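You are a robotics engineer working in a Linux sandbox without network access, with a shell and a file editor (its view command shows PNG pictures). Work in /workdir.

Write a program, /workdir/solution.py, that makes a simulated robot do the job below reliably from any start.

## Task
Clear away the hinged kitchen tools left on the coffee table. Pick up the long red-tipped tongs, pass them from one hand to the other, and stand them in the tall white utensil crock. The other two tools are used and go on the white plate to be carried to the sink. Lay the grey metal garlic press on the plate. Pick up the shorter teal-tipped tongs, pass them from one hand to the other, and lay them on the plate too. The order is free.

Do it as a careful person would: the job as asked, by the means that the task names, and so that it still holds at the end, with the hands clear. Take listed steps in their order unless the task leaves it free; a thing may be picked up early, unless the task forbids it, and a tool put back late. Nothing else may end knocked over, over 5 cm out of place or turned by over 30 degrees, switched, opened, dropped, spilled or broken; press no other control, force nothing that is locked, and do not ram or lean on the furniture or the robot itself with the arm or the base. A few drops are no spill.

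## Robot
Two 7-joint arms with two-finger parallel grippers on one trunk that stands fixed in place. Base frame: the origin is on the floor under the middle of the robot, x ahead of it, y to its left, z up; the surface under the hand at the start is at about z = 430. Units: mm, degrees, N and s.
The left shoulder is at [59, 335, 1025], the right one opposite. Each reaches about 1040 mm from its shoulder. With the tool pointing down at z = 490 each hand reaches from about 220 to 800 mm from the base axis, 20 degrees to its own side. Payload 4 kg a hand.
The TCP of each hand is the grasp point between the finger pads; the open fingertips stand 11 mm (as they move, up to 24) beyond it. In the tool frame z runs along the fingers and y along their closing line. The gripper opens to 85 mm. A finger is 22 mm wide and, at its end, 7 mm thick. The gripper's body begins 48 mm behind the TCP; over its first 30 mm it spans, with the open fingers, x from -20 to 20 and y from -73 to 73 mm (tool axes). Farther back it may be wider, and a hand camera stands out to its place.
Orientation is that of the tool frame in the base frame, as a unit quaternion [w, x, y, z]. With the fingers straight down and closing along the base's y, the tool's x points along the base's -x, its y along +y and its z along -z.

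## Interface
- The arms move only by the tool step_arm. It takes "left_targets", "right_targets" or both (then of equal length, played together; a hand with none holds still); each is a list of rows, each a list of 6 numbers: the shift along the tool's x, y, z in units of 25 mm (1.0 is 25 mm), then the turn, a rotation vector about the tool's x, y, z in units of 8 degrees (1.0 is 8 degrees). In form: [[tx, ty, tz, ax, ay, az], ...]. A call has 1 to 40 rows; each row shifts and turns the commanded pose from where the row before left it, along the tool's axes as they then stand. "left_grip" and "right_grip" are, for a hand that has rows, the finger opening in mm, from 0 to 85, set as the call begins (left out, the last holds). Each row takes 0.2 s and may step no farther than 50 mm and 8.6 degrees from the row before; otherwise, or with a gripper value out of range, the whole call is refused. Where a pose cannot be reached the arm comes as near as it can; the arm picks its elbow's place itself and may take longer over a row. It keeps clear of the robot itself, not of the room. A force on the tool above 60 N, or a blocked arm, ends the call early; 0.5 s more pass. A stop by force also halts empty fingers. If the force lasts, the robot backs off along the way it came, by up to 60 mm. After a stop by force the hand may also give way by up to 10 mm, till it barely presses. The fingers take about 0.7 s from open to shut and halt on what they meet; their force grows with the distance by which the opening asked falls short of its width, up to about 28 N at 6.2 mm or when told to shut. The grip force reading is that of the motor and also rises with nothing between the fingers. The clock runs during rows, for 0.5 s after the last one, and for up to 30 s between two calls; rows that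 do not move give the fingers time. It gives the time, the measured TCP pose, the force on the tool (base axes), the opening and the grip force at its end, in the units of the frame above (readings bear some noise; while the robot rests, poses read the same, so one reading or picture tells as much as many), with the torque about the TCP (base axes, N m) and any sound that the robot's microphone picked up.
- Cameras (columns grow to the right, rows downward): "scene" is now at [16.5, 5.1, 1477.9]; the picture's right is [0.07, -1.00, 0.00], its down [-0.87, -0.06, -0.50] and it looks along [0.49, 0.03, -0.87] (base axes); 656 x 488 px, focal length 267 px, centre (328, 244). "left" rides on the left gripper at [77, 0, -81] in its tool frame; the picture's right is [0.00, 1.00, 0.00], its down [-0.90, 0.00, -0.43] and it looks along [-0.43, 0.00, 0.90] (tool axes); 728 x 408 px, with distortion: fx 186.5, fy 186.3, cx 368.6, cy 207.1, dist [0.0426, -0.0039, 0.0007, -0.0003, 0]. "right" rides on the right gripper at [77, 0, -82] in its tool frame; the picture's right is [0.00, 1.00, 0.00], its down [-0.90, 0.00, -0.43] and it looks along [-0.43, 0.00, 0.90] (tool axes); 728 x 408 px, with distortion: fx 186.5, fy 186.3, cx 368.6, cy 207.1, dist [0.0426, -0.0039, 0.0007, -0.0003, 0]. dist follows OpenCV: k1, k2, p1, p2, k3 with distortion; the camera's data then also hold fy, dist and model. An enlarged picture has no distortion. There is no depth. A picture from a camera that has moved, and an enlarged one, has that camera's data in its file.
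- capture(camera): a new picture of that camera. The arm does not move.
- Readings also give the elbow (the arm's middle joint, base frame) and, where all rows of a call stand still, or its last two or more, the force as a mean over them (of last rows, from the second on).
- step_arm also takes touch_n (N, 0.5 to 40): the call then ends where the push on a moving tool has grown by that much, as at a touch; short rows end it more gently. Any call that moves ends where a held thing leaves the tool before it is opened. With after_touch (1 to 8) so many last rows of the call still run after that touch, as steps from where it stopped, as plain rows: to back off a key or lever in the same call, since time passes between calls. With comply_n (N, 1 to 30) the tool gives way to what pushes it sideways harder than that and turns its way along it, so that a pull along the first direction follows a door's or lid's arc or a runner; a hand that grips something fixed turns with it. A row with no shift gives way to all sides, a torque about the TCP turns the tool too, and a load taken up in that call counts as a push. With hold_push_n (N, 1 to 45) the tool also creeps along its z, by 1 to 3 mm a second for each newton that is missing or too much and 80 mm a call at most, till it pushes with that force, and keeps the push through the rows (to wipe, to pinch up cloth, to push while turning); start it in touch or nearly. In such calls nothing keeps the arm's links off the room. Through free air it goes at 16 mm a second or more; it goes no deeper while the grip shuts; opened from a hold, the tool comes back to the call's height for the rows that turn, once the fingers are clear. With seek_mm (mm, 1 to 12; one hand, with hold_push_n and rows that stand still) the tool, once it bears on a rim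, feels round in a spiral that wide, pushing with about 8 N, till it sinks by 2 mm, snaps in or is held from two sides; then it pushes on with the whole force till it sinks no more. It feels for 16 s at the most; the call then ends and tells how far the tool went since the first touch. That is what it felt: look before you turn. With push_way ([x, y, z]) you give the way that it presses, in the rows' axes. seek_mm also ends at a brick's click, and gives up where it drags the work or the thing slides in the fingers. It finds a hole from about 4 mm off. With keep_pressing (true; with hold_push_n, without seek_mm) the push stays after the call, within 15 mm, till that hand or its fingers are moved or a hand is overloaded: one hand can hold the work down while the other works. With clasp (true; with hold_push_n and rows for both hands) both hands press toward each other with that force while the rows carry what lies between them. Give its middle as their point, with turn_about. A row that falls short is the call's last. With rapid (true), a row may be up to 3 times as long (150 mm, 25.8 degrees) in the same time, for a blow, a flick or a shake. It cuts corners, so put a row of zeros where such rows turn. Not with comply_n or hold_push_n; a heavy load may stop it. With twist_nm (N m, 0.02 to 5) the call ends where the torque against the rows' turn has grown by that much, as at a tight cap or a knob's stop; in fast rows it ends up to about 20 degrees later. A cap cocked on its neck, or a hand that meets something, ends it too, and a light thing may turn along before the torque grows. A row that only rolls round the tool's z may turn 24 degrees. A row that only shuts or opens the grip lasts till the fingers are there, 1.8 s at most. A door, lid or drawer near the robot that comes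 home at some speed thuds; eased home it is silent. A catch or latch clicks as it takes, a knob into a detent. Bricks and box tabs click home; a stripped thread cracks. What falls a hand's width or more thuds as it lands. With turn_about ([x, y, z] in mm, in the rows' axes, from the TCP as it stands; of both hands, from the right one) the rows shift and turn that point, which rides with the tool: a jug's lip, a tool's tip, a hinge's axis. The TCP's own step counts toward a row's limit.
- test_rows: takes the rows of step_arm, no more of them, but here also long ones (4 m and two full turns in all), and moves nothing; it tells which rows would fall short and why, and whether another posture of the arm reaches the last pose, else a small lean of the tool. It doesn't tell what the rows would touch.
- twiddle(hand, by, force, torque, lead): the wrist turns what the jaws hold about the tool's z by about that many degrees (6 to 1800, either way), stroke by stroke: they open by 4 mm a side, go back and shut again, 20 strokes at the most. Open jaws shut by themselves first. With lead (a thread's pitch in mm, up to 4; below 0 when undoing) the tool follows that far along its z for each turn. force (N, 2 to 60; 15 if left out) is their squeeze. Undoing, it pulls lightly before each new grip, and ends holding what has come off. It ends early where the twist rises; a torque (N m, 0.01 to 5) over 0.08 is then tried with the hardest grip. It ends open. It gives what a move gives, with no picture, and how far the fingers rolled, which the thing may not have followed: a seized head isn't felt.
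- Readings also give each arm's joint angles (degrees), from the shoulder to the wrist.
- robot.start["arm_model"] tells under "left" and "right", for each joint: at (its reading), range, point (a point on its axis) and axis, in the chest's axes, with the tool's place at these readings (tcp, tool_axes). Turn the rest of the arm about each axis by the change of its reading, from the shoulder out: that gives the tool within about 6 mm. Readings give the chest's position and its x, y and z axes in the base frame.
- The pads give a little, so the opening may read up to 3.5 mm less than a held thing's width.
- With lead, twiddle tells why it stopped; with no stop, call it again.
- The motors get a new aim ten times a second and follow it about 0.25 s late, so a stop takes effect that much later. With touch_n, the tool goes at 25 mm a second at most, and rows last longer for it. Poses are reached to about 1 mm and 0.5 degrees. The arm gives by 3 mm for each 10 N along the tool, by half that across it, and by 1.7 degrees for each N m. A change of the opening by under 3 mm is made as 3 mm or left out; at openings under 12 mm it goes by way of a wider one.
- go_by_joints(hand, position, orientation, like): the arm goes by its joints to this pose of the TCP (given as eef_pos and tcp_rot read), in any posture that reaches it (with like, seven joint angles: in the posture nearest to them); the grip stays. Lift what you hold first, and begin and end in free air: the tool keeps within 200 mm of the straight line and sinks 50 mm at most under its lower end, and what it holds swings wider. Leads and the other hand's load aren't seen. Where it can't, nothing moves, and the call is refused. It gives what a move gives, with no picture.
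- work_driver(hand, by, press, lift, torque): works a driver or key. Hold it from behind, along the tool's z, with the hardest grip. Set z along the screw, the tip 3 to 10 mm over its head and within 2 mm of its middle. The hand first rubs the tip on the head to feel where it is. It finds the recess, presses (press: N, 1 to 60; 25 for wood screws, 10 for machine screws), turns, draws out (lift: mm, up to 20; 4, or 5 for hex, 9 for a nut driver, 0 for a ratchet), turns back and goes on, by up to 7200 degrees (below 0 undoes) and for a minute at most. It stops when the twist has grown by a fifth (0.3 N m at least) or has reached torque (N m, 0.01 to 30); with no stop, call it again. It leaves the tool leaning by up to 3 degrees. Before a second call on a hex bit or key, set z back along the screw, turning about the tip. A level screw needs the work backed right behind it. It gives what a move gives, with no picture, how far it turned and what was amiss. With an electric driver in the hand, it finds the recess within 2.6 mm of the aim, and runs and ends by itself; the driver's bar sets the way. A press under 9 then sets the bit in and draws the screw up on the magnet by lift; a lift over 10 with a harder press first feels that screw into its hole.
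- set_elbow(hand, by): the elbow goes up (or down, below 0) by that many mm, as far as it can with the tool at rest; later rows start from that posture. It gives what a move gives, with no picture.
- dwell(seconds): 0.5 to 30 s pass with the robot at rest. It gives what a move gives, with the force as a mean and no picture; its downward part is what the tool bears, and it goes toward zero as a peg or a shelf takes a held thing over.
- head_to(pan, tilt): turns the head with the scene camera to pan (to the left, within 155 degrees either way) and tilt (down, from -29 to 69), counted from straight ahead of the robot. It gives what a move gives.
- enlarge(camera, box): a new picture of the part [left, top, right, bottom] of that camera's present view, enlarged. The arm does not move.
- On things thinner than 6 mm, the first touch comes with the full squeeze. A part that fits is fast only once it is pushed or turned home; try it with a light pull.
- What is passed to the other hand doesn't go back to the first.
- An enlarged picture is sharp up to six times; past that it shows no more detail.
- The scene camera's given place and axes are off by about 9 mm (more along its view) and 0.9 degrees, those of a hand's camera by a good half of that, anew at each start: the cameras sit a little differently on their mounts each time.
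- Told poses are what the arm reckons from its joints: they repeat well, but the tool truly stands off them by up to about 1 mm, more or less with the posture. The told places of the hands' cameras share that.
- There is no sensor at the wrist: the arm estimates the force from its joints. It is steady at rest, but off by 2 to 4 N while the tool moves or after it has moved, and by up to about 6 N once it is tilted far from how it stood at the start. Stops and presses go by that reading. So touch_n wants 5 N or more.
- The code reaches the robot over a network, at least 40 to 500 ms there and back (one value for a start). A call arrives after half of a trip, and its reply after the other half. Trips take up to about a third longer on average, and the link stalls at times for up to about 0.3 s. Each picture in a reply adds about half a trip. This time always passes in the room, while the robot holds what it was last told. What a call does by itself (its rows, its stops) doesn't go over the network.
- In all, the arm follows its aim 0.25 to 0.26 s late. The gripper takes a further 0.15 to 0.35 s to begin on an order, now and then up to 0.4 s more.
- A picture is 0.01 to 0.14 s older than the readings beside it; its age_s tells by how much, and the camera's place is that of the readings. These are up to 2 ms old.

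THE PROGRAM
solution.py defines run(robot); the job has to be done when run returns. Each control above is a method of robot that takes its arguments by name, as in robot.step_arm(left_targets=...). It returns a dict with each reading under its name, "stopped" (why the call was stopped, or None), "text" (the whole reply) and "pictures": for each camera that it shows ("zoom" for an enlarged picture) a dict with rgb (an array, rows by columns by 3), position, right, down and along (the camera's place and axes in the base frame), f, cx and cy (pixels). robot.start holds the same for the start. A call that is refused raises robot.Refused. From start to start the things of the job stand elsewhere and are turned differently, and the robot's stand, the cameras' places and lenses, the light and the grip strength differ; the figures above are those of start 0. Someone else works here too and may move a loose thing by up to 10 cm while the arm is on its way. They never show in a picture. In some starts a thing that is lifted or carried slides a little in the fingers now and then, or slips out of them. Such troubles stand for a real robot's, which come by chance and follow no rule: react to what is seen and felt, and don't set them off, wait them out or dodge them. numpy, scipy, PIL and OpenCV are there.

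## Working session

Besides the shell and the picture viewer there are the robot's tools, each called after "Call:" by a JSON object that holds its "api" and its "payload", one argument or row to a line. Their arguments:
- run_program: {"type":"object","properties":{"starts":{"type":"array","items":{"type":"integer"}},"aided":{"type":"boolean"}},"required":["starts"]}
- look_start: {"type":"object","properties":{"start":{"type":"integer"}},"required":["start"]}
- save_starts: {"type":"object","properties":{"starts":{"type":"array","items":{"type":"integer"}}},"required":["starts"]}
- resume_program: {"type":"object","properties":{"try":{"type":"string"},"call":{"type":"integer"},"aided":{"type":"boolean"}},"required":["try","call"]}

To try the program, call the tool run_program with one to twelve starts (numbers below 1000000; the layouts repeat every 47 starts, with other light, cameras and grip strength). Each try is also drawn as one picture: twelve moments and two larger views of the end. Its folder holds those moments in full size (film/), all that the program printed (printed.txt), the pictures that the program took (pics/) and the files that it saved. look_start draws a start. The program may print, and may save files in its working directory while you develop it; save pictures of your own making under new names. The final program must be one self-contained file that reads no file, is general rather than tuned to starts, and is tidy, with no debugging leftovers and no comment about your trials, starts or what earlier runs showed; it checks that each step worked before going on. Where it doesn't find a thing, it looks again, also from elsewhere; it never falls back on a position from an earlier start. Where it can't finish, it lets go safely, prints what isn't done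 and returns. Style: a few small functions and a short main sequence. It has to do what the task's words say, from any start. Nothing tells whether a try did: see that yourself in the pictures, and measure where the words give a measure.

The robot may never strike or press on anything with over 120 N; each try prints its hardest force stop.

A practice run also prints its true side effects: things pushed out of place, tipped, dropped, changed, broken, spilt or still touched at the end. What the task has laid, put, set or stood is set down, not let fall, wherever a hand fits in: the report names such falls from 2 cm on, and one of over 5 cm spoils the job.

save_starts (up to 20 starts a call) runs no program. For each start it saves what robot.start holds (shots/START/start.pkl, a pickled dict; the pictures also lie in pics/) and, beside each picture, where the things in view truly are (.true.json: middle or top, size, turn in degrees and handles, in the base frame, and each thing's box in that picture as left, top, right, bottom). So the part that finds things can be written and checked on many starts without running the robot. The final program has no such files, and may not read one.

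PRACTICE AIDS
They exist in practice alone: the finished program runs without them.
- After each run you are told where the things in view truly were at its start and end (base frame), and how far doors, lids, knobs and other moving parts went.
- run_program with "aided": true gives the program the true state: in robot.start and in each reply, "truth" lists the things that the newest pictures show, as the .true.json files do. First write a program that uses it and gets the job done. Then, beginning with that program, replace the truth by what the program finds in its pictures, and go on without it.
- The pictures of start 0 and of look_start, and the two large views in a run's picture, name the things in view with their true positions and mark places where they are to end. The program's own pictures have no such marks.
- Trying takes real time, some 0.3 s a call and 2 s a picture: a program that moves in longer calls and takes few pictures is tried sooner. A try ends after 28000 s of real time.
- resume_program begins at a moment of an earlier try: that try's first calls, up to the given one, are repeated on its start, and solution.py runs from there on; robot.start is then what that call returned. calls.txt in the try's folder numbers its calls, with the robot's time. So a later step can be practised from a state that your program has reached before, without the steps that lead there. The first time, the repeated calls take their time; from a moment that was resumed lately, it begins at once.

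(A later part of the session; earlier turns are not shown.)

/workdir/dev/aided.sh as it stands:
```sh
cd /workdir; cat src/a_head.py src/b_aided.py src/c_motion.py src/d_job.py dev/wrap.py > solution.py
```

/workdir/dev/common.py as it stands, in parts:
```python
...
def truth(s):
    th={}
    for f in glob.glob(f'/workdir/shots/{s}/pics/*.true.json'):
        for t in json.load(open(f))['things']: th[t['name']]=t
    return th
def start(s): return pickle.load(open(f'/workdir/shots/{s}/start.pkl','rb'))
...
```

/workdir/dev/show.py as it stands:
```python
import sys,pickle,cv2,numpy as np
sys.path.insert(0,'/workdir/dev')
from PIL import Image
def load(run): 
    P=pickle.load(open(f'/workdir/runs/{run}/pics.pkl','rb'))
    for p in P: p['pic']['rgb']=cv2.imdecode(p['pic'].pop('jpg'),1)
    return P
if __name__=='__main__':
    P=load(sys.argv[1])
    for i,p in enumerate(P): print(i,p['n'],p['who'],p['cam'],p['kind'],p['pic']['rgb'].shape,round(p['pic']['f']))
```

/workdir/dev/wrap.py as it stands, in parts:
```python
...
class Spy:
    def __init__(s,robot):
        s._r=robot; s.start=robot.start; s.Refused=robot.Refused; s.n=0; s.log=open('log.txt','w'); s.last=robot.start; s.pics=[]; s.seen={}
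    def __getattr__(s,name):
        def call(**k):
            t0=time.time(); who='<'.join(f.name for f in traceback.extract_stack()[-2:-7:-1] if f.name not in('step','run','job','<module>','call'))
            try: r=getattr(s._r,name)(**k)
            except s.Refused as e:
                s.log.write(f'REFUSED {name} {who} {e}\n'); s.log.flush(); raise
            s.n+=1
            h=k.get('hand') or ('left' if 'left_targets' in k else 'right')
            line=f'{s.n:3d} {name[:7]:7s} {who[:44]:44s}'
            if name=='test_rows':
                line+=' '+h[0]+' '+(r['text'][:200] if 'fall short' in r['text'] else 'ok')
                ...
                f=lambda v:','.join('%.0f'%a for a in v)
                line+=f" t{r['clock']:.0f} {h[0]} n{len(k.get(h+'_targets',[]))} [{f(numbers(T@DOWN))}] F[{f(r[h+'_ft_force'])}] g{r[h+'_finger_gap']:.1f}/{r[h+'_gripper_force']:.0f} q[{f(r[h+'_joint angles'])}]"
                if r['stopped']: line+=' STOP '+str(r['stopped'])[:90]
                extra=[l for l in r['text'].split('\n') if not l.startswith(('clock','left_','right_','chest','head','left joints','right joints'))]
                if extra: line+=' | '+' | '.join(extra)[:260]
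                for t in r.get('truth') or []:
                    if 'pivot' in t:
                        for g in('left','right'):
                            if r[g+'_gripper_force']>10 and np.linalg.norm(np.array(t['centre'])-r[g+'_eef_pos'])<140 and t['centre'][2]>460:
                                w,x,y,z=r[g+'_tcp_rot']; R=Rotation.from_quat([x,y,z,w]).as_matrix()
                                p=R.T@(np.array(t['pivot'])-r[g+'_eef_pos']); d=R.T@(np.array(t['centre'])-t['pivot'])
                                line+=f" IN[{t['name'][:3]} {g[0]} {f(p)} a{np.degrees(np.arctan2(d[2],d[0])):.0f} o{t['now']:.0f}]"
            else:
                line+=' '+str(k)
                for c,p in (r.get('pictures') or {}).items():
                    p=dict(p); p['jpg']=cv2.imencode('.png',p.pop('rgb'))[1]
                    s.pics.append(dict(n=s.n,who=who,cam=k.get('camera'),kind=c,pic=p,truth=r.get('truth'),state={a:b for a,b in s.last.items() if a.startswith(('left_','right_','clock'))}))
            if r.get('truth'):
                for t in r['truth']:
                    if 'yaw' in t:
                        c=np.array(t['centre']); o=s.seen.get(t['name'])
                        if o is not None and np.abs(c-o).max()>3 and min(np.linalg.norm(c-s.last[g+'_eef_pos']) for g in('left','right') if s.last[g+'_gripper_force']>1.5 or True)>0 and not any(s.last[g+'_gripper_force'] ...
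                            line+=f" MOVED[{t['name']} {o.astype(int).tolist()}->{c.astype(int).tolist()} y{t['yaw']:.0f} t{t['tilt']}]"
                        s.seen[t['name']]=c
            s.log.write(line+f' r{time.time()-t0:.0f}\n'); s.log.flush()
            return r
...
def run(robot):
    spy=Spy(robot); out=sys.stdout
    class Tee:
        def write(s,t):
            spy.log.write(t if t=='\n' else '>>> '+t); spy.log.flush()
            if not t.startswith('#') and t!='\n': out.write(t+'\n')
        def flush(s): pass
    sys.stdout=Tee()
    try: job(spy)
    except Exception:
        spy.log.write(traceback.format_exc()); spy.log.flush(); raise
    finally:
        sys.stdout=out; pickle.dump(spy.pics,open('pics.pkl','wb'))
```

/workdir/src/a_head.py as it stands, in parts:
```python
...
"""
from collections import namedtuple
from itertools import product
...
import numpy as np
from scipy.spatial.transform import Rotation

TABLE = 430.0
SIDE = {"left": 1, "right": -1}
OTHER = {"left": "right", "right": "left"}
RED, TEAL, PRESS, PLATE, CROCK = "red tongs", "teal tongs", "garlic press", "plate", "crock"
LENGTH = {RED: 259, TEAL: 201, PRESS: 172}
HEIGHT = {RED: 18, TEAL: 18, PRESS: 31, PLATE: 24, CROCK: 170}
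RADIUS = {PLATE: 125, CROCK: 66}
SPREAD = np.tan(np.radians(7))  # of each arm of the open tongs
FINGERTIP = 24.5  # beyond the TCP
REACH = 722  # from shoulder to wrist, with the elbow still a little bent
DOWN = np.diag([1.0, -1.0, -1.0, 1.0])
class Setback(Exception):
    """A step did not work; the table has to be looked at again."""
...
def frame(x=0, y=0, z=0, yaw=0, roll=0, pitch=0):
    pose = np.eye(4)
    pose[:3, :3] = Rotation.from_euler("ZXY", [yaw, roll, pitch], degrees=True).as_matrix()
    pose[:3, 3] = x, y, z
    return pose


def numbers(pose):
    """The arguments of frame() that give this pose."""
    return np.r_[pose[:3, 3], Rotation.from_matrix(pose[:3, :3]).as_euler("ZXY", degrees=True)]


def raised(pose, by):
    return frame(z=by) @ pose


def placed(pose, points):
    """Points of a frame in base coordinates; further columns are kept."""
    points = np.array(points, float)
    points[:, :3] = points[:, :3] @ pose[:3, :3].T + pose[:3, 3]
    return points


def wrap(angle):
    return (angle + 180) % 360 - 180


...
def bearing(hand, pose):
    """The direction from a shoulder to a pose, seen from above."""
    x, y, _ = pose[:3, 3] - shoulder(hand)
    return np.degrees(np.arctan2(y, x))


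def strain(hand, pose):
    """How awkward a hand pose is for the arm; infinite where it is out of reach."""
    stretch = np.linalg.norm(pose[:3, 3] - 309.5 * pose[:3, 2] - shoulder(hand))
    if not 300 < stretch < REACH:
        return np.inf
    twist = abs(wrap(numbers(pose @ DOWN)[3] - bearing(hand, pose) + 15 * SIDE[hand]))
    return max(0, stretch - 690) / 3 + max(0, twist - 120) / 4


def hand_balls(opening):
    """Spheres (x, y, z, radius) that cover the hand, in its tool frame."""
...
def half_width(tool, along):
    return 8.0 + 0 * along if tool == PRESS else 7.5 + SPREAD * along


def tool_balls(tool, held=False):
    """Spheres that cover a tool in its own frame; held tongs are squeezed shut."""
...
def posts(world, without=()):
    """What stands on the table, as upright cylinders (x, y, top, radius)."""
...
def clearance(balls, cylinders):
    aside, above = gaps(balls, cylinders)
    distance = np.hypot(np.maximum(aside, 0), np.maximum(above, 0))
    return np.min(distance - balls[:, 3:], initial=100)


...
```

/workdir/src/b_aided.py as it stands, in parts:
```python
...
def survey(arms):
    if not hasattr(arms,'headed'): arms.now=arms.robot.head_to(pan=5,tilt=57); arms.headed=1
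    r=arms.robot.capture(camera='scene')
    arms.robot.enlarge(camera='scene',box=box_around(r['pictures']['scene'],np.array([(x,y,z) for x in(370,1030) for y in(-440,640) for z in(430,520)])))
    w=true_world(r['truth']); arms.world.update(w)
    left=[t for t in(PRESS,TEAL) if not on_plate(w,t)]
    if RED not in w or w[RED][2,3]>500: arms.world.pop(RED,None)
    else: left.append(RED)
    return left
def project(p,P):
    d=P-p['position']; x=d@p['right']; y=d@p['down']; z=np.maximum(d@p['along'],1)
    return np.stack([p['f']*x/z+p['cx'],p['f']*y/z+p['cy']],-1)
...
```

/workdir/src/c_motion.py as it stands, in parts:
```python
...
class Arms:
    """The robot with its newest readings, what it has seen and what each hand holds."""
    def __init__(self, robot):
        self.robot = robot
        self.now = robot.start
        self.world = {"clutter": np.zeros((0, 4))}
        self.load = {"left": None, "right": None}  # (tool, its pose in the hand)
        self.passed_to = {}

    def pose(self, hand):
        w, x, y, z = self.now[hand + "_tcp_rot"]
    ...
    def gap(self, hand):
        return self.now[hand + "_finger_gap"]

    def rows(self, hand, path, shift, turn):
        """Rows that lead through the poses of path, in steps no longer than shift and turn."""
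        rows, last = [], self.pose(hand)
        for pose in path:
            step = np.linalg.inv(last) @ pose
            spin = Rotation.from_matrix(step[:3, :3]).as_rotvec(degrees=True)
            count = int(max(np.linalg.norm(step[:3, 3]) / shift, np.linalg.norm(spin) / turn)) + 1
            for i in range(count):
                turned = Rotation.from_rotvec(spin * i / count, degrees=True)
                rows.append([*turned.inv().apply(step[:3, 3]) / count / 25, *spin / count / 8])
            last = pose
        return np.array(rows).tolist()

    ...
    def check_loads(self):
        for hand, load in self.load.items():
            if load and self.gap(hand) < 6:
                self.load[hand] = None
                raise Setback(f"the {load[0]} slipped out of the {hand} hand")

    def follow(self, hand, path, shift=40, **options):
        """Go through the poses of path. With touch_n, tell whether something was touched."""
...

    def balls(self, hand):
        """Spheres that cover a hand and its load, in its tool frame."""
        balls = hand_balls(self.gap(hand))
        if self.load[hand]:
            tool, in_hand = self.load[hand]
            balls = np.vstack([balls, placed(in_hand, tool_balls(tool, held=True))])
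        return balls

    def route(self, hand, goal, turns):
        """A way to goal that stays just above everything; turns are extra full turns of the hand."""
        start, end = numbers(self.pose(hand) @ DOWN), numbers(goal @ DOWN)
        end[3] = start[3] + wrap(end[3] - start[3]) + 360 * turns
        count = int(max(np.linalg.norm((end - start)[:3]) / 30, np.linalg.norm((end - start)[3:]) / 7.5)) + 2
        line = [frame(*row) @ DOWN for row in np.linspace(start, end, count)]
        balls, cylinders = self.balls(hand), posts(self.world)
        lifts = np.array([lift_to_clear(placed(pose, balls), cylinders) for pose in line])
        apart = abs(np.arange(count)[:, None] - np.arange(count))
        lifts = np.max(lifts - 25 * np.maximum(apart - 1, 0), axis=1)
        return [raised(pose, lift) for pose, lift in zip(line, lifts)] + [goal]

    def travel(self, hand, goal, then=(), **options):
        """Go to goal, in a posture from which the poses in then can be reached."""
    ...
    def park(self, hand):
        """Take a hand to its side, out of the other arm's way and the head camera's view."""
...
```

View /workdir/dev/m.png

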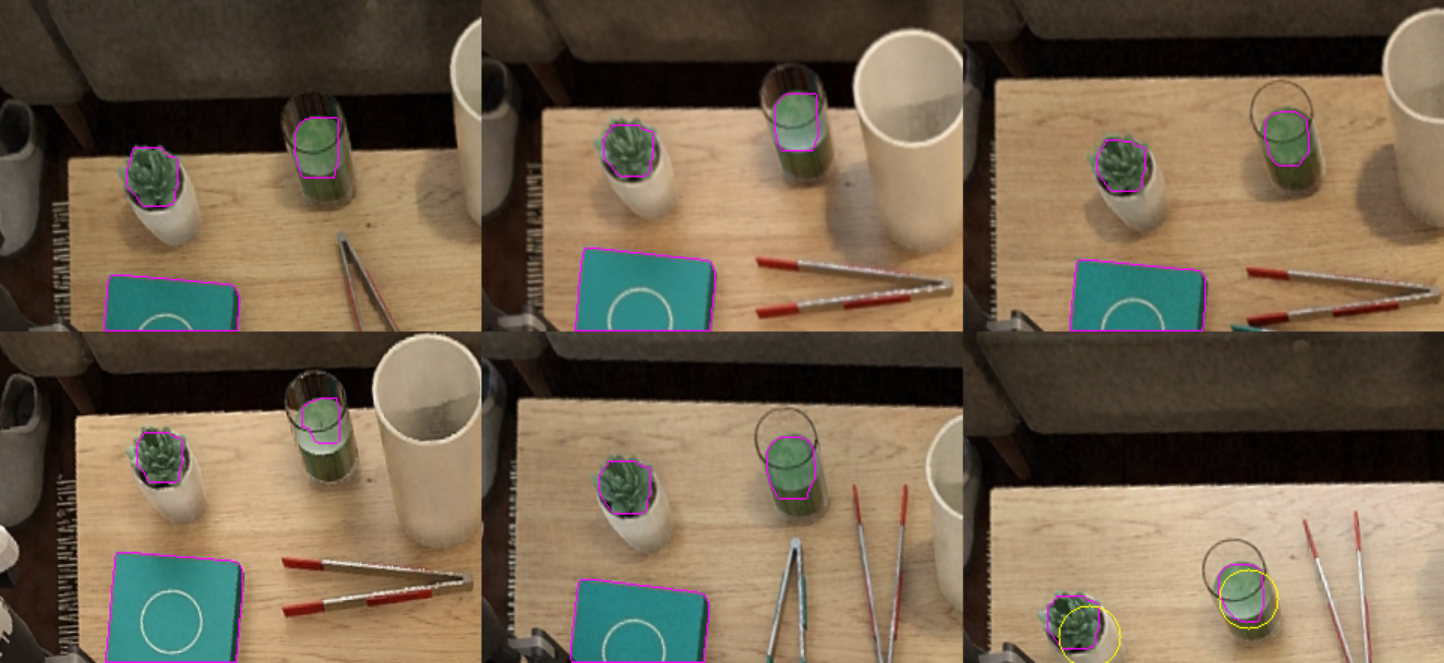

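```bash
cd /workdir && mkdir -p old && cp -r src old/src_aided && python3 - <<'E'
s=open('src/a_head.py').read()
s=s.replace("from collections import namedtuple","from collections import Counter, namedtuple")
s=s.replace('''RADIUS = {PLATE: 125, CROCK: 66}
''','''RADIUS = {PLATE: 125, CROCK: 66}
HOME = {PRESS: PLATE, TEAL: PLATE, RED: CROCK}
ABOVE_TABLE = {PRESS: 10, TEAL: 20, RED: 24}  # when lying on the plate
''')
s=s.replace('''    return max(0, stretch - 690) / 3 + max(0, twist - 120) / 4''','''    return max(0, stretch - 690, (450 - stretch) / 2) / 3 + max(0, twist - 120) / 4''')
s=s.replace('''def wrap(angle):''','''def middle(name, pose):
    return pose @ frame(LENGTH.get(name, 0) / 2)


def apart(name, pose, other):
    """How far the ends of a thing at one pose are from its ends at another."""
    ends = [(0, 0, 0), (LENGTH.get(name, 0), 0, 0)]
    return np.linalg.norm(placed(pose, ends) - placed(other, ends), axis=1).max()


def wrap(angle):''')
s=s.replace("from scipy.spatial","from numpy.linalg import inv, norm\nfrom scipy.spatial")
s=s.replace("np.linalg.norm","norm").replace("np.linalg.inv","inv")
s=s.rstrip('\n')+'''


def off_plate(world, tool):
    """How far from the plate's middle the tool's farthest point lies."""
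    if PLATE not in world or tool not in world:
        return np.inf
    return norm(placed(world[tool], tool_balls(tool))[:, :2] - world[PLATE][:2, 3], axis=1).max()


def is_home(world, tool):
    if tool == RED:
        return RED in world and world[RED][2, 3] > TABLE + HEIGHT[CROCK]
    return off_plate(world, tool) < RADIUS[PLATE] + 10
'''
open('src/a_head.py','w').write(s)

s=open('src/c_motion.py').read()
s=s.replace("np.linalg.norm","norm").replace("np.linalg.inv","inv")
s=s.replace('''        self.passed_to = {}
''','''        self.passed_to = {}
        self.head_error = np.zeros(3)  # what the hand cameras add to the head camera's places
''')
s=s.replace("self.gap(hand) < 6:","self.gap(hand) < 2:")
s=s.replace('''    def balls(self, hand):''','''    def release(self, hand, opening):
        """Open a hand and draw it back along its fingers."""
        self.load[hand] = None
        self.grip(hand, opening)
        self.follow(hand, [raised(self.pose(hand) @ frame(z=-65), 15)], shift=20)

    def picture(self, camera):
        return self.robot.capture(camera=camera)["pictures"][camera]

    def balls(self, hand):''')
s=s.replace('''        apart = abs(np.arange(count)[:, None] - np.arange(count))
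        lifts = np.max(lifts - 25 * np.maximum(apart - 1, 0), axis=1)''','''        steps = abs(np.arange(count)[:, None] - np.arange(count))
        lifts = np.max(lifts - 25 * np.maximum(steps - 1, 0), axis=1)''')
open('src/c_motion.py','w').write('\n\n'+s.strip('\n')+'\n')
E
cat > src/b_see.py <<'E'


# ---------------------------------------------------------------- finding things in pictures

CELL = 2.0  # of a picture laid flat on a plane
SLEEVE = {RED: 203, TEAL: 157}  # where the coloured tips begin
PAD = {RED: (52, 142), TEAL: (41, 111)}  # the coloured pads on the outside of the arms
SEEN_AT = {RED: 9, TEAL: 9, PRESS: 25, PLATE: 23, CROCK: 170}  # the height of the outline
AREA = frame(690, 100, TABLE), 360, 520  # the middle and half sizes of what is searched


def project(picture, points):
    offset = points - picture["position"]
    depth = np.maximum(offset @ picture["along"], 1)
    x, y = offset @ picture["right"] / depth, offset @ picture["down"] / depth
    k1, k2 = picture.get("dist", (0, 0))[:2]
    square = np.minimum(x * x + y * y, 8)
    scale = picture["f"] * (1 + k1 * square + k2 * square ** 2)
    return np.stack([x * scale + picture["cx"], y * scale + picture["cy"]], axis=-1)


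def cells(half_x, half_y):
    return np.meshgrid(*(CELL * np.arange(-(half // CELL), half // CELL + 1) for half in (half_x, half_y)))


def flatten(picture, plane, half_x, half_y):
    """The picture laid on the x-y plane of a frame, and where that plane is in view."""
    points = np.dstack(cells(half_x, half_y)) @ plane[:3, :2].T + plane[:3, 3]
    pixels = project(picture, points).astype(np.float32)
    in_view = ((pixels >= 0) & (pixels < picture["rgb"].shape[1::-1])).all(axis=2)
    return cv2.remap(picture["rgb"], pixels, None, cv2.INTER_LINEAR, borderMode=cv2.BORDER_REPLICATE), in_view


def tones(rgb):
    """Redness, yellowness and brightness, as logarithms."""
    r, g, b = np.log(rgb.astype(np.float32) + 12).transpose(2, 0, 1)
    return r - g, g - b, (r + g + b) / 3


def cues(name, rgb):
    """Maps from 0 to 1 of what sets a thing apart from its surroundings."""
    if name in RADIUS:
        blue = np.log(rgb[..., 2].astype(np.float32) + 12)
        return [np.clip(0.5 + (blue - cv2.GaussianBlur(blue, (0, 0), 4)) / 0.12, 0, 1)]
    red, yellow, bright = tones(rgb)
    redder, yellower, brighter = np.subtract((red, yellow, bright), tones(cv2.medianBlur(rgb, 35)))
    odd = np.clip(norm([redder, yellower, brighter / 2], axis=0) / 0.1 - 0.5, 0, 1)
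    if name == PRESS:
        return [odd * np.clip(3 - 12 * np.hypot(red, yellow), 0, 1)]
    if name == RED:
        return [np.clip(np.minimum(redder - 0.1, red - yellow - 0.15) / 0.2, 0, 1), odd]
    return [np.clip(np.minimum(-redder - 0.05, np.minimum(yellow, 0) - red) / 0.15, 0, 1), odd]


def top_view(name, x, y):
    """For each cue, where it must show and where it must not, around a thing's middle."""
    if name in RADIUS:
        out = np.hypot(x, y) - RADIUS[name]
        if name == PLATE:
            return [(abs(out + 5) < 3, abs(out - 5) < 3)]
        return [(abs(out + 2.5) < 2, abs(abs(out + 2.5) - 8) < 2)]
    beyond, along = abs(x) - LENGTH[name] / 2, x + LENGTH[name] / 2
    if name == PRESS:
        out = np.minimum(np.maximum(abs(y) - 7, beyond), np.hypot(along - 26, y) - 13)
        return [(out < 0, (abs(out - 15) < 3) | (abs(beyond - 7) < 5) & (abs(y) < 8))]
    aside = abs(abs(y) - half_width(name, along) + 3)
    arms, ends = (aside < 3) & (beyond < 0), (aside < 4) & (abs(beyond - 14) < 10)
    around = (abs(aside - 15) < 2) & (beyond < 0)
    tips = arms & (along > SLEEVE[name])
    return [(tips, (around | ends | arms & ~tips) & (along > PAD[name][1] + 10)), (arms, around | ends)]


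def side_view(name, x, y):
    """Like top_view, for tongs seen from the side."""
    beyond, along = abs(x) - LENGTH[name] / 2, x + LENGTH[name] / 2
    arm, ends = (abs(y) < 7) & (beyond < 0), (abs(y) < 7) & (abs(beyond - 14) < 10)
    around = (abs(abs(y) - 20) < 3) & (beyond < 0)
    colour = arm & ((along > SLEEVE[name]) | (along > PAD[name][0]) & (along < PAD[name][1]))
    return [(colour, around | ends | arm & ~colour), (arm, around | ends)]


def match(picture, name, view, plane, half_x, half_y, turns):
    """The best fit of a view on a plane, within a range of its origin: (score, middle)."""
    size = RADIUS.get(name, LENGTH.get(name, 0) / 2) + 24
    x, y = cells(size, size)
    rgb, in_view = flatten(picture, plane, half_x + x.max(), half_y + x.max())
    seen = np.dstack([(cue - 0.5) * in_view for cue in cues(name, rgb)]).astype(np.float32)
    best = -np.inf, None
    for turn in turns:
        c, s = np.cos(np.radians(turn)), np.sin(np.radians(turn))
        masks = view(name, c * x + s * y, c * y - s * x)
        weights = np.dstack([yes / yes.sum() - no / no.sum() for yes, no in masks]) / len(masks)
        scores = cv2.matchTemplate(seen, weights.astype(np.float32), cv2.TM_CCORR)
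        _, score, _, spot = cv2.minMaxLoc(cv2.GaussianBlur(scores, (0, 0), 1))
        if score > best[0]:
            best = score, plane @ frame(*CELL * (spot - np.array(scores.shape[::-1]) // 2), yaw=turn)
    return best


def find(picture, name, around, half_x, half_y, turns=range(0, 360, 3)):
    """The best fit of a thing whose middle is near a level frame: (score, pose)."""
    plane = raised(around, SEEN_AT[name])
    score, seen = match(picture, name, top_view, plane, half_x, half_y, turns if name in LENGTH else [0])
    return score, seen @ frame(-LENGTH.get(name, 0) / 2, 0, -SEEN_AT[name])


def find_clutter(picture):
    """Green things that are wider than tongs, as cylinders: large ones lie flat, small ones stand."""
    area, half_x, half_y = AREA
    rows = [np.zeros((0, 4))]
    for height, flat in ((24, True), (55, False)):
        rgb, in_view = flatten(picture, raised(area, height), half_x, half_y)
        red = cv2.GaussianBlur(tones(rgb)[0], (0, 0), 2)
        green = ((red < np.median(red) - 0.23) & in_view).astype(np.uint8)
        count, labels = cv2.connectedComponents(cv2.morphologyEx(green, cv2.MORPH_OPEN, np.ones((11, 11))))
        spots = np.dstack(cells(half_x, half_y)) + area[:2, 3]
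        for patch in (labels == label for label in range(1, count)):
            if flat and patch.sum() * CELL ** 2 > 10000:
                rows += [(*spot, TABLE + height, 9) for spot in spots[::7, ::7][patch[::7, ::7]]]
            elif not flat and patch.sum() * CELL ** 2 <= 10000:
                rows.append((*spots[patch].mean(axis=0), TABLE + 100, 45))
    return np.vstack(rows)
E
cat > src/c2_look.py <<'E'


# ---------------------------------------------------------------- looking

def take_stock(arms, camera):
    """All things that one camera can find on the table, on the plate and in the crock."""
    whole = arms.picture(camera)

    def zoom(around, half_x, half_y):
        pixels = project(whole, placed(around, list(product((-half_x, half_x), (-half_y, half_y), (0, 60)))))
        left, top = np.clip(pixels.min(axis=0), 0, np.subtract(whole["rgb"].shape[1::-1], 40))
        right, bottom = np.clip(pixels.max(axis=0), (left + 40, top + 40), whole["rgb"].shape[1::-1])
        box = [int(left), int(top), int(right), int(bottom)]
        picture = arms.robot.enlarge(camera=camera, box=box)["pictures"]["zoom"]
        return {**picture, "position": picture["position"] + arms.head_error * (camera == "scene")}

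    table = zoom(*AREA)
    fits = {name: find(table, name, *AREA) for name in HEIGHT}
    plate, crock = fits[PLATE][1], fits[CROCK][1]
    close = zoom(plate, 150, 150)
    for tool in (PRESS, TEAL):
        score, pose = find(close, tool, raised(plate, ABOVE_TABLE[tool]), 60, 60)
        if score + 0.12 > fits[tool][0]:
            fits[tool] = score, pose
    world = {name: pose for name, (score, pose) in fits.items() if score > 0.35}
    if RED not in world and CROCK in world:
        mouth = raised(crock, HEIGHT[CROCK])
        if cues(RED, flatten(zoom(mouth, 120, 120), mouth, 80, 80)[0])[0].sum() * CELL ** 2 > 25:
            world[RED] = crock @ frame(z=LENGTH[RED], pitch=90)
    return {**world, "clutter": find_clutter(table)}


def survey(arms):
    """Look at the table with the head camera, and with the hands' cameras for what it misses."""
    arms.world = take_stock(arms, "scene")
    for hand in SIDE:
        if not all(name in arms.world for name in HEIGHT):
            arms.travel(hand, frame(600, 180 * SIDE[hand], 830, pitch=-15) @ DOWN, **{hand + "_grip": 85})
            arms.world = {**take_stock(arms, hand), **arms.world}
            arms.park(hand)


def look_again(arms, name, picture):
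    """Find a thing again in a hand camera's picture; return how far it is from its old place."""
    old = arms.world[name]
    score, new = find(picture, name, middle(name, old), 140, 140, range(-44, 45, 2))
    if score < 0.25:
        raise Setback(f"the {name} is not where it was")
    for tool in LENGTH:
        if name == PLATE and off_plate(arms.world, tool) < 2 * RADIUS[PLATE] - 80:
            arms.world[tool] = new @ inv(old) @ arms.world[tool]
    arms.world[name] = new
    return apart(name, old, new)


def trust_hand_camera(arms, tool, old):
    """If a tool is nearly where the head camera put it, take the rest to be off by as much."""
    shift = (middle(tool, arms.world[tool]) - middle(tool, old))[:3, 3]
    if apart(tool, frame(*shift) @ old, arms.world[tool]) < 10 and norm(arms.head_error + shift) < 45:
        arms.head_error += shift
        arms.world["clutter"][:, :2] += shift[:2]
        for name in HEIGHT.keys() & arms.world.keys() - {tool}:
            arms.world[name] = frame(*shift) @ arms.world[name]


def look_at_load(arms, hand, picture):
    """See from the side how held tongs sit in a hand; return by how much they have slid."""
    tool, in_hand = arms.load[hand]
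    held = arms.pose(hand) @ in_hand
    facing = np.sign((picture["position"] - held[:3, 3]) @ held[:3, 1])
    face = frame(LENGTH[tool] / 2, 7 * facing, 9, roll=90)
    score, seen = match(picture, tool, side_view, held @ face, 60, 90, np.arange(-39, 40, 1.5))
    slid = inv(arms.pose(hand)) @ seen @ inv(face)
    if score < 0.3 or abs(placed(inv(slid), [(0, 0, 12)])[0, 2] - 9) > 25:
        return 0
    arms.load[hand] = tool, slid
    return apart(tool, in_hand, slid)
E
cat > src/d_job.py <<'E'


# ---------------------------------------------------------------- choosing grips and places

Grip = namedtuple("Grip", "cost hand on_tool roll opening")  # on_tool: the hand in the tool's frame

TAKER_LEAN = -35
TAKER_AT = 31
GIVER_AT = {RED: (128, 150, 172), TEAL: (125, 140)}
LEANS = (0, 15, -15, 30, -30)


def grip_pose(along, lean, backward=False, aside=0, sink=-2.5):
    """The hand in a tool's frame, its wrist leaning toward the tool's far end.

    The camera is on the side of the far end, or of the hinge if backward. The fingertips' lowest
    corner is sink below the tool's underside.
    """
    tips = frame(along, aside, 11 * abs(np.sin(np.radians(lean))) - sink, pitch=lean)
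    return tips @ frame(z=FINGERTIP, yaw=180 * backward) @ DOWN


def taker_grip(tool, lean=TAKER_LEAN):
    return grip_pose(TAKER_AT, lean, backward=tool == RED, sink=12 if tool == RED else 4)


def one_arm(on_tool):
    return abs(on_tool[1, 3]) > 10


def rolled(lying, grip):
    """The hand at a lying tool, rolled about the tool's length so that it reaches farther."""
    pivot = frame(y=grip.on_tool[1, 3], z=2.5)
    rise = 16 * abs(np.sin(np.radians(grip.roll)))
    return raised(lying, rise) @ pivot @ frame(roll=grip.roll) @ inv(pivot) @ grip.on_tool


def grips(world, tool, hands, alongs, leans, rolls=(0,), sides=(False, True), arms=(0,)):
    """The grips that are in reach and clear of other things, best first.

    arms: 0 takes the whole tool between the fingers, 1 or -1 only one arm of the tongs.
    """
    found, others = [], posts(world, without=(tool, PLATE if off_plate(world, tool) < 230 else None))
    for hand, along, lean, roll, backward, arm in product(hands, alongs, leans, rolls, sides, arms):
        width = 6 if arm else 2 * half_width(tool, along + 11)
        on_tool = grip_pose(along, lean, backward, arm * (half_width(tool, along) - 4))
        for play in (24, 16):
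            grip = Grip(0, hand, on_tool, roll, min(width + play, 85))
            pose = rolled(world[tool], grip)
            cost = strain(hand, pose)
            if cost == np.inf:
                break
            room = clearance(placed(pose, hand_balls(grip.opening)), others)
            cost += abs(lean) / 5 + abs(roll) + abs(along - 0.47 * LENGTH[tool]) / 6 + (24 - play) / 2
            if room > 1:
                found.append(grip._replace(cost=cost + 3 * max(0, 14 - room)))
    return sorted(found, key=lambda grip: grip.cost)


def spots(world, tool, onto):
    """Poses for a tool, with their costs: to one side of the plate, or where both hands reach it."""
    back = -LENGTH[tool] / 2
    if onto == PLATE:
        ahead, best = bearing("right", world[PLATE]), 32 if tool == PRESS else 24
        return [(abs(wrap(2 * turn)) / 10 + abs(abs(aside) - best) / 2,
                 world[PLATE] @ frame(z=ABOVE_TABLE[tool], yaw=ahead + turn) @ frame(back, aside))
                for turn, aside in product(range(-180, 180, 10), (-40, -32, -24, 24, 32, 40))]
    return [(abs(x - 600) / 10 + abs(y - 60) / 15 + abs(wrap(2 * yaw + 180)) / 30,
             frame(x, y, TABLE, yaw) @ frame(back))
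            for x, y, yaw in product((560, 600, 640, 680), range(-120, 301, 60), range(0, 360, 30))]


def release_opening(tool, on_tool):
    along = placed(on_tool, [(0, 0, FINGERTIP)])[0, 0]
    return 20 if one_arm(on_tool) else min(85, 2 * half_width(tool, along + 15) + 12)


def best_spot(world, tool, hand, on_tool, onto):
    """The best spot on the plate or the table at which the hand can set the tool down, or None."""
    best, others = (np.inf, None), posts(world, without=(tool, onto))
    balls = np.vstack([tool_balls(tool), placed(on_tool, hand_balls(release_opening(tool, on_tool)))])
    for cost, pose in sorted(spots(world, tool, onto), key=lambda spot: spot[0]):
        if cost < best[0] and (cost := cost + strain(hand, pose @ on_tool)) < best[0]:
            room = clearance(placed(pose, balls), others)
            cost += 2 * max(0, (12 if onto else 40) - room)
            if room > 0 and cost < best[0]:
                best = cost, pose
    return best[1]


def crock_stance(world, hand, on_tool):
    """The red tongs' poses with their tips at the crock's mouth and on its bottom, or None."""
    best, others = (np.inf, None), posts(world, without=(RED,))
    for lean, turn, sense in product((14, 18, 22), range(-45, 46, 15), (0, 180)):
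        axis = world[CROCK] @ frame(yaw=bearing(hand, world[CROCK]) + turn)
        hanging = frame(pitch=90 - lean) @ frame(roll=sense) @ frame(-LENGTH[RED], z=-9)
        mouth, bottom = axis @ frame(-8, z=HEIGHT[CROCK]) @ hanging, axis @ frame(1.3 * lean, z=8) @ hanging
        at = bottom @ on_tool
        if at[2, 0] > 0 and clearance(placed(at, hand_balls(50)), others) > 5:
            cost = lean + abs(turn) / 5 + strain(hand, at) + strain(hand, raised(mouth, 45) @ on_tool)
            best = min(best, (cost, (mouth, bottom)), key=lambda option: option[0])
    return best[1]


def first_with_spot(world, tool, options, onto):
    return next((grip for grip in options[:30]
                 if best_spot(world, tool, grip.hand, grip.on_tool, onto) is not None), None)


def grip_to_give(world, tool, hands):
    return next(iter(grips(world, tool, hands, GIVER_AT[tool], (0, 12, 24), sides=(False,))), None)


def grip_to_deliver(world, tool, hands):
    if tool == RED:
        return next(iter(grips(world, RED, hands, [TAKER_AT], (-20, TAKER_LEAN), sides=(True,))), None)
    if tool == TEAL:
        return first_with_spot(world, TEAL, grips(world, TEAL, hands, (35, 70, 95), LEANS), PLATE)
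    return first_with_spot(world, PRESS, grips(world, PRESS, hands, (64, 84, 106), LEANS, (0, 8, -8)), PLATE)


def grip_to_shift(world, tool, hands):
    """Any grip by which a tool can be moved to a better place on the table."""
    rolls = (0, 8, -8, 16, -16, 24, -24)
    if tool == PRESS:
        options = grips(world, tool, hands, range(55, 150, 20), LEANS, rolls)
    else:
        options = (grips(world, tool, hands, (35, 60), LEANS, rolls)
                   + grips(world, tool, hands, range(85, 160, 25), LEANS)
                   + grips(world, tool, hands, range(160, LENGTH[tool] - 10, 25), LEANS, rolls, arms=(1, -1)))
    return first_with_spot(world, tool, sorted(options, key=lambda grip: grip.cost), None)


def giver_for(world, tool):
    """The left hand gives, unless the tongs' place is out of the right hand's reach."""
    if tool == RED:
        return "left" if crock_stance(world, "right", taker_grip(RED)) else "right"
    return "left" if best_spot(world, TEAL, "right", taker_grip(TEAL), PLATE) is not None else "right"


def need(plan, what):
    if plan is None:
        raise Setback(f"no way to {what}")
    return plan


# ---------------------------------------------------------------- the steps

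def approach(arms, tool, choose, hands):
    """Bring a hand to just above a tool, looking twice on the way; return the grip to use."""
    grip, surveyed = need(choose(arms.world, tool, hands), f"grip the {tool}"), arms.world[tool]
    hand, goal = grip.hand, rolled(surveyed, grip)
    arms.travel(hand, raised(goal, 130), then=[goal], **{hand + "_grip": 85})
    look_again(arms, tool, arms.picture(hand))
    trust_hand_camera(arms, tool, surveyed)
    for _ in range(3):
        grip = need(choose(arms.world, tool, [hand]), f"grip the {tool}")
        goal = rolled(arms.world[tool], grip)
        arms.travel(hand, raised(goal, 45), then=[goal], **{hand + "_grip": 85})
        if look_again(arms, tool, arms.picture(hand)) < 14:
            return grip
    raise Setback(f"the {tool} does not stay in place")


def pick(arms, tool, choose, hands):
    """Take a tool off the table with the grip that choose gives; return the hand."""
    grip = approach(arms, tool, choose, hands)
    hand, goal = grip.hand, rolled(arms.world[tool], grip)
    arms.follow(hand, [raised(goal, 36)], shift=4, **{hand + "_grip": float(grip.opening)})
    arms.follow(hand, [goal], shift=4, touch_n=7)
    if arms.pose(hand)[2, 3] < goal[2, 3] + 8 or off_plate(arms.world, tool) < 230:
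        arms.grip(hand, 0)
    if not (2 if one_arm(grip.on_tool) else 10) < arms.gap(hand) < min(30, grip.opening - 8):
        arms.release(hand, grip.opening)
        raise Setback(f"the grip on the {tool} failed")
    arms.load[hand] = tool, inv(grip.on_tool)
    del arms.world[tool]
    arms.follow(hand, [raised(goal, 45)], shift=15)
    return hand


def lay(arms, hand, onto=None):
    """Set the held tool down on the plate, or else on the table."""
    tool, in_hand = arms.load[hand]
    on_tool, sure = inv(in_hand), onto is None
    for _ in range(4):
        goal = need(best_spot(arms.world, tool, hand, on_tool, onto), f"lay the {tool} down") @ on_tool
        arms.travel(hand, raised(goal, 24 if sure else 50), then=[goal])
        if sure:
            break
        sure = look_again(arms, onto, arms.picture(hand)) < 25
    if not arms.follow(hand, [raised(goal, -25)], shift=2.5, touch_n=6):
        raise Setback(f"the {tool} met nothing to lie on")
    arms.world[tool] = arms.pose(hand) @ in_hand
    arms.release(hand, release_opening(tool, on_tool))


def pass_over(arms, giver):
    """Pass the held tongs to the other hand, which takes them near the hinge; return that hand."""
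    tool, taker = arms.load[giver][0], OTHER[giver]
    meeting = frame(590, -30 * SIDE[giver], TABLE + 70, 90 * SIDE[giver])
    arms.travel(giver, meeting @ inv(arms.load[giver][1]))
    arms.travel(taker, meeting @ frame(-50, 220 * SIDE[giver], 30, pitch=-48) @ DOWN, **{taker + "_grip": 60})
    look_at_load(arms, giver, arms.picture(taker))
    given = inv(arms.load[giver][1])
    arms.follow(giver, [meeting @ given], shift=15)
    taken = taker_grip(tool, TAKER_LEAN + min(0, numbers(given @ DOWN)[5]))
    goal = meeting @ taken
    arms.follow(taker, [raised(arms.pose(taker), 60)])
    arms.travel(taker, goal @ frame(z=-90), then=[goal])
    arms.follow(taker, [goal @ frame(z=-45)])
    if not arms.follow(taker, [goal], shift=5, touch_n=8):
        arms.grip(taker, 0)
    if not 8 < arms.gap(taker) < 30:
        arms.release(taker, 60)
        raise Setback(f"the {taker} hand missed the {tool}")
    arms.load[taker] = tool, inv(taken)
    arms.release(giver, 70)
    arms.passed_to[tool] = taker
    arms.park(giver)
    return taker


def watch_crock(arms, hand):
    """Look at the crock, and at the tongs that one hand holds over it, with the other hand."""
    watcher, heading = OTHER[hand], numbers(arms.pose(hand) @ DOWN)[3]
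    views = [raised(arms.world[CROCK], 270) @ frame(yaw=heading - SIDE[watcher] * turn, pitch=-65)
             @ DOWN @ frame(-77, 0, -340) for turn in (65, 80, 50, 95, 110)]
    arms.travel(watcher, min(views, key=lambda view: strain(watcher, view)), **{watcher + "_grip": 85})
    picture = arms.picture(watcher)
    return max(look_again(arms, CROCK, picture), look_at_load(arms, hand, picture))


def stand(arms, hand):
    """Stand the held red tongs in the crock."""
    sure = False
    for _ in range(4):
        on_tool = inv(arms.load[hand][1])
        mouth, bottom = need(crock_stance(arms.world, hand, on_tool), "reach the crock")
        arms.travel(hand, raised(mouth, 45) @ on_tool, then=[bottom @ on_tool])
        if sure:
            break
        sure = watch_crock(arms, hand) < 30
    if arms.follow(hand, [raised(mouth, -25) @ on_tool, bottom @ frame(-25) @ on_tool], shift=5, touch_n=10):
        raise Setback("the red tongs caught on the crock")
    if not arms.follow(hand, [bottom @ frame(25) @ on_tool], shift=2.5, touch_n=6):
        raise Setback("the red tongs did not reach the crock's bottom")
    arms.release(hand, 55)


def clear_away(arms, tool, stuck):
    """Take one tool to its place; if it lies awkwardly, only move it to a better spot."""
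    to_pass = tool != PRESS and tool not in arms.passed_to
    hands = SIDE if tool == PRESS else [giver_for(arms.world, tool) if to_pass else arms.passed_to[tool]]
    choose = grip_to_give if to_pass else grip_to_deliver
    if stuck or choose(arms.world, tool, hands) is None:
        lay(arms, pick(arms, tool, grip_to_shift, hands))
        return
    hand = pick(arms, tool, choose, hands)
    if to_pass:
        hand = pass_over(arms, hand)
    if tool == RED:
        stand(arms, hand)
    else:
        lay(arms, hand, PLATE)


def free_hands(arms):
    """Put down whatever is still held, and take both hands away."""
    for hand in sorted(SIDE, key=lambda hand: arms.load[hand] is not None):
        if arms.load[hand]:
            lay(arms, hand)
        elif arms.gap(hand) < 19:
            arms.release(hand, 50)
        arms.park(hand)


def run(robot):
    arms, tries, undone = Arms(robot), Counter(), list(HOME)
    robot.head_to(pan=5, tilt=57)
    for _ in range(24):
        try:
            free_hands(arms)
            survey(arms)
            undone = [tool for tool in HOME if not is_home(arms.world, tool)]
            doable = [tool for tool in undone if {tool, HOME[tool]} <= arms.world.keys() and tries[tool] < 6]
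            if not doable:
                break
            tool = min(doable, key=lambda tool: tries[tool] // 3)
            tries[tool] += 1
            clear_away(arms, tool, stuck=tries[tool] == 4)
        except (Setback, robot.Refused) as setback:
            print(setback)
    print("Not done: " + ", ".join(undone) if undone else "All three tools are cleared away.")
E
cat > dev/truth.py <<'E'


TRUE={'kitchen tongs':RED,'pastry tongs':TEAL,'garlic press':PRESS,'serving plate':PLATE,'utensil crock':CROCK}
def true_world(truth):
    w={}
    for t in truth or []:
        n=TRUE.get(t['name']); c=t['centre']
        if n in (PLATE,CROCK): w[n]=frame(c[0],c[1],TABLE)
        elif n:
            o={RED:(-125.5,-13.9),TEAL:(-95.5,-12),PRESS:(-86,0)}[n]
            w[n]=frame(c[0],c[1],TABLE+(c[2]-439>60)*200,t['yaw']+90)@frame(*o)
    return w
E
cat > dev/hooks.py <<'E'


def _err(n,T):
    w=true_world(SPY.truth)
    if n not in w or T is None: return '?'
    if w[n][2,3]>500 or T[2,3]>500: return 'up' if w[n][2,3]>500 and T[2,3]>500 else 'WRONG-HEIGHT'
    e=numbers(middle(n,T))-numbers(middle(n,w[n])); return '%.0f,%.0f'%(e[0],e[1])+(',%.0f'%wrap(e[3]) if n in LENGTH else '')
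SC=[]
_match=match
def match(*a):
    r=_match(*a); SC.append(r[0])
    if SPY.pics: SPY.pics[-1].setdefault('match',[]).append((a[1],a[2].__name__,*a[3:],r))
    return r
_stock=take_stock
def take_stock(arms,camera):
    SC.clear(); w=_stock(arms,camera)
    print('# STOCK',camera,' '.join('%.2f'%s for s in SC),'|',*[f'{n[:3]} {_err(n,w.get(n))}' for n in HEIGHT],'| tall',w['clutter'][w['clutter'][:,2]>500,:2].astype(int).tolist(),'flat',(w['clutter'][:,2]<500).sum()); return w
_again=look_again
def look_again(arms,name,picture):
    r=None
    try: r=_again(arms,name,picture); return r
    finally: print('# AGAIN',name[:3],'%.2f'%SC[-1],'moved',r and round(r),'err',_err(name,arms.world[name]))
_load=look_at_load
def look_at_load(arms,hand,picture):
    r=_load(arms,hand,picture); T=arms.load[hand][1]
    print('# LOAD %.2f slid %.0f hinge'%(SC[-1],r),placed(T,[(0,0,9)])[0].round(),'a%.0f'%np.degrees(np.arctan2(T[2,0],T[0,0]))); return r
E
python3 - <<'E'
s=open('/workdir/dev/wrap.py').read()
s=s.replace("s.pics=[]; s.seen={}","s.pics=[]; s.seen={}; s.truth=None")
s=s.replace("            if r.get('truth'):\n","            if r.get('truth'):\n                s.truth=r['truth']\n")
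s=s.replace("    spy=Spy(robot); out=sys.stdout","    global SPY\n    SPY=spy=Spy(robot); out=sys.stdout")
s=s.replace("not in('step','run','job','<module>','call')","not in('step','run','job','<module>','call','_run_code','picture')")
open('/workdir/dev/wrap.py','w').write(s)
E
mv src/b_aided.py old/; mv src/c2_look.py src/d_look.py; mv src/d_job.py src/e_job.py
echo 'cd /workdir; cat src/[a-e]_*.py dev/truth.py dev/hooks.py dev/wrap.py > solution.py' > dev/build.sh; rm dev/aided.sh
cat > dev/lib.py <<'E'
import sys,time,glob,os; sys.path.insert(0,'/workdir/dev')
from show import load
from PIL import Image
exec(''.join(open(f).read() for f in sorted(glob.glob('/workdir/src/[a-e]_*.py'))+['/workdir/dev/truth.py']))
E
cat > dev/plancheck.py <<'E'
exec(open('/workdir/dev/lib.py').read())
import common
def d(g):
    if g is None: return 'NONE'
    n=numbers(g.on_tool@DOWN); return f'{g.hand[0]} c{g.cost:.0f} s{n[0]:.0f}{"*" if one_arm(g.on_tool) else ""} y{n[3]:.0f} p{n[5]:.0f} r{g.roll}'
for s in range(47):
    t0=time.time()
    w={'clutter':find_clutter(common.start(s)['pictures']['scene'])}; w.update(true_world(common.truth(s).values())); out=[]
    for tool in HOME:
        hands=SIDE if tool==PRESS else [giver_for(w,tool)]
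        g=(grip_to_deliver if tool==PRESS else grip_to_give)(w,tool,hands)
        out.append(d(g) if g else 'SHIFT '+d(grip_to_shift(w,tool,hands)))
        if tool==PRESS and g: w[PRESS]=best_spot(w,PRESS,g.hand,g.on_tool,PLATE)
        else: del w[tool]
    if 'SHIFT' in str(out) or 'r c' in out[1]+out[2] or len(sys.argv)>1: print(s,*out,round(time.time()-t0,1),sep=' | ')
E
python3 dev/plancheck.py
```

```text
6 | r c7 s96 y180 p-30 r0 | l c5 s125 y-0 p0 r0 | SHIFT l c13 s160* y-0 p0 r0 | 0.5
7 | r c4 s90 y-0 p15 r0 | SHIFT l c10 s60 y-0 p0 r0 | l c12 s133 y-0 p12 r0 | 0.4
14 | r c7 s96 y180 p-30 r0 | l c16 s125 y-0 p0 r0 | SHIFT l c19 s160* y-0 p0 r-8 | 0.3
15 | SHIFT l c25 s147 y180 p-30 r0 | l c5 s125 y-0 p0 r0 | l c9 s128 y-0 p0 r0 | 0.2
21 | r c4 s78 y-0 p-15 r0 | l c16 s125 y-0 p0 r0 | SHIFT l c8 s98 y-0 p-30 r0 | 0.3
25 | SHIFT r c27 s43 y-0 p-30 r-8 | l c13 s125 y-0 p0 r0 | SHIFT l c14 s160* y-0 p0 r-8 | 0.3
29 | r c4 s90 y180 p-15 r0 | l c5 s125 y-0 p0 r0 | SHIFT l c14 s160* y-0 p0 r-8 | 0.3
31 | l c7 s112 y-0 p15 r0 | l c5 s125 y-0 p0 r0 | SHIFT l c21 s160* y-0 p0 r-8 | 0.4
32 | r c1 s84 y-0 p0 r0 | l c5 s125 y-0 p0 r0 | SHIFT l c29 s160* y-0 p0 r-16 | 0.2
33 | r c1 s84 y-0 p0 r0 | l c9 s125 y-0 p0 r0 | SHIFT l c14 s160* y180 p0 r-8 | 0.4
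35 | l c1 s84 y-0 p0 r0 | l c8 s125 y-0 p0 r0 | SHIFT l c5 s104 y-0 p-15 r0 | 0.4
41 | r c1 s84 y-0 p0 r0 | l c5 s125 y-0 p0 r0 | SHIFT l c17 s160* y-0 p0 r8 | 0.3
42 | r c14 s58 y-0 p-15 r-8 | l c12 s125 y-0 p0 r0 | SHIFT l c12 s104 y-0 p-15 r0 | 0.3
44 | r c1 s84 y-0 p0 r0 | l c5 s125 y-0 p0 r0 | SHIFT l c14 s191* y-0 p15 r0 | 0.4
```

```bash
cd /workdir && sh dev/build.sh && python3 -c "import ast;ast.parse(open('solution.py').read())" && python3 -m pyflakes solution.py 2>&1 | head
```

```text
python3.13: No module named pyflakes
```

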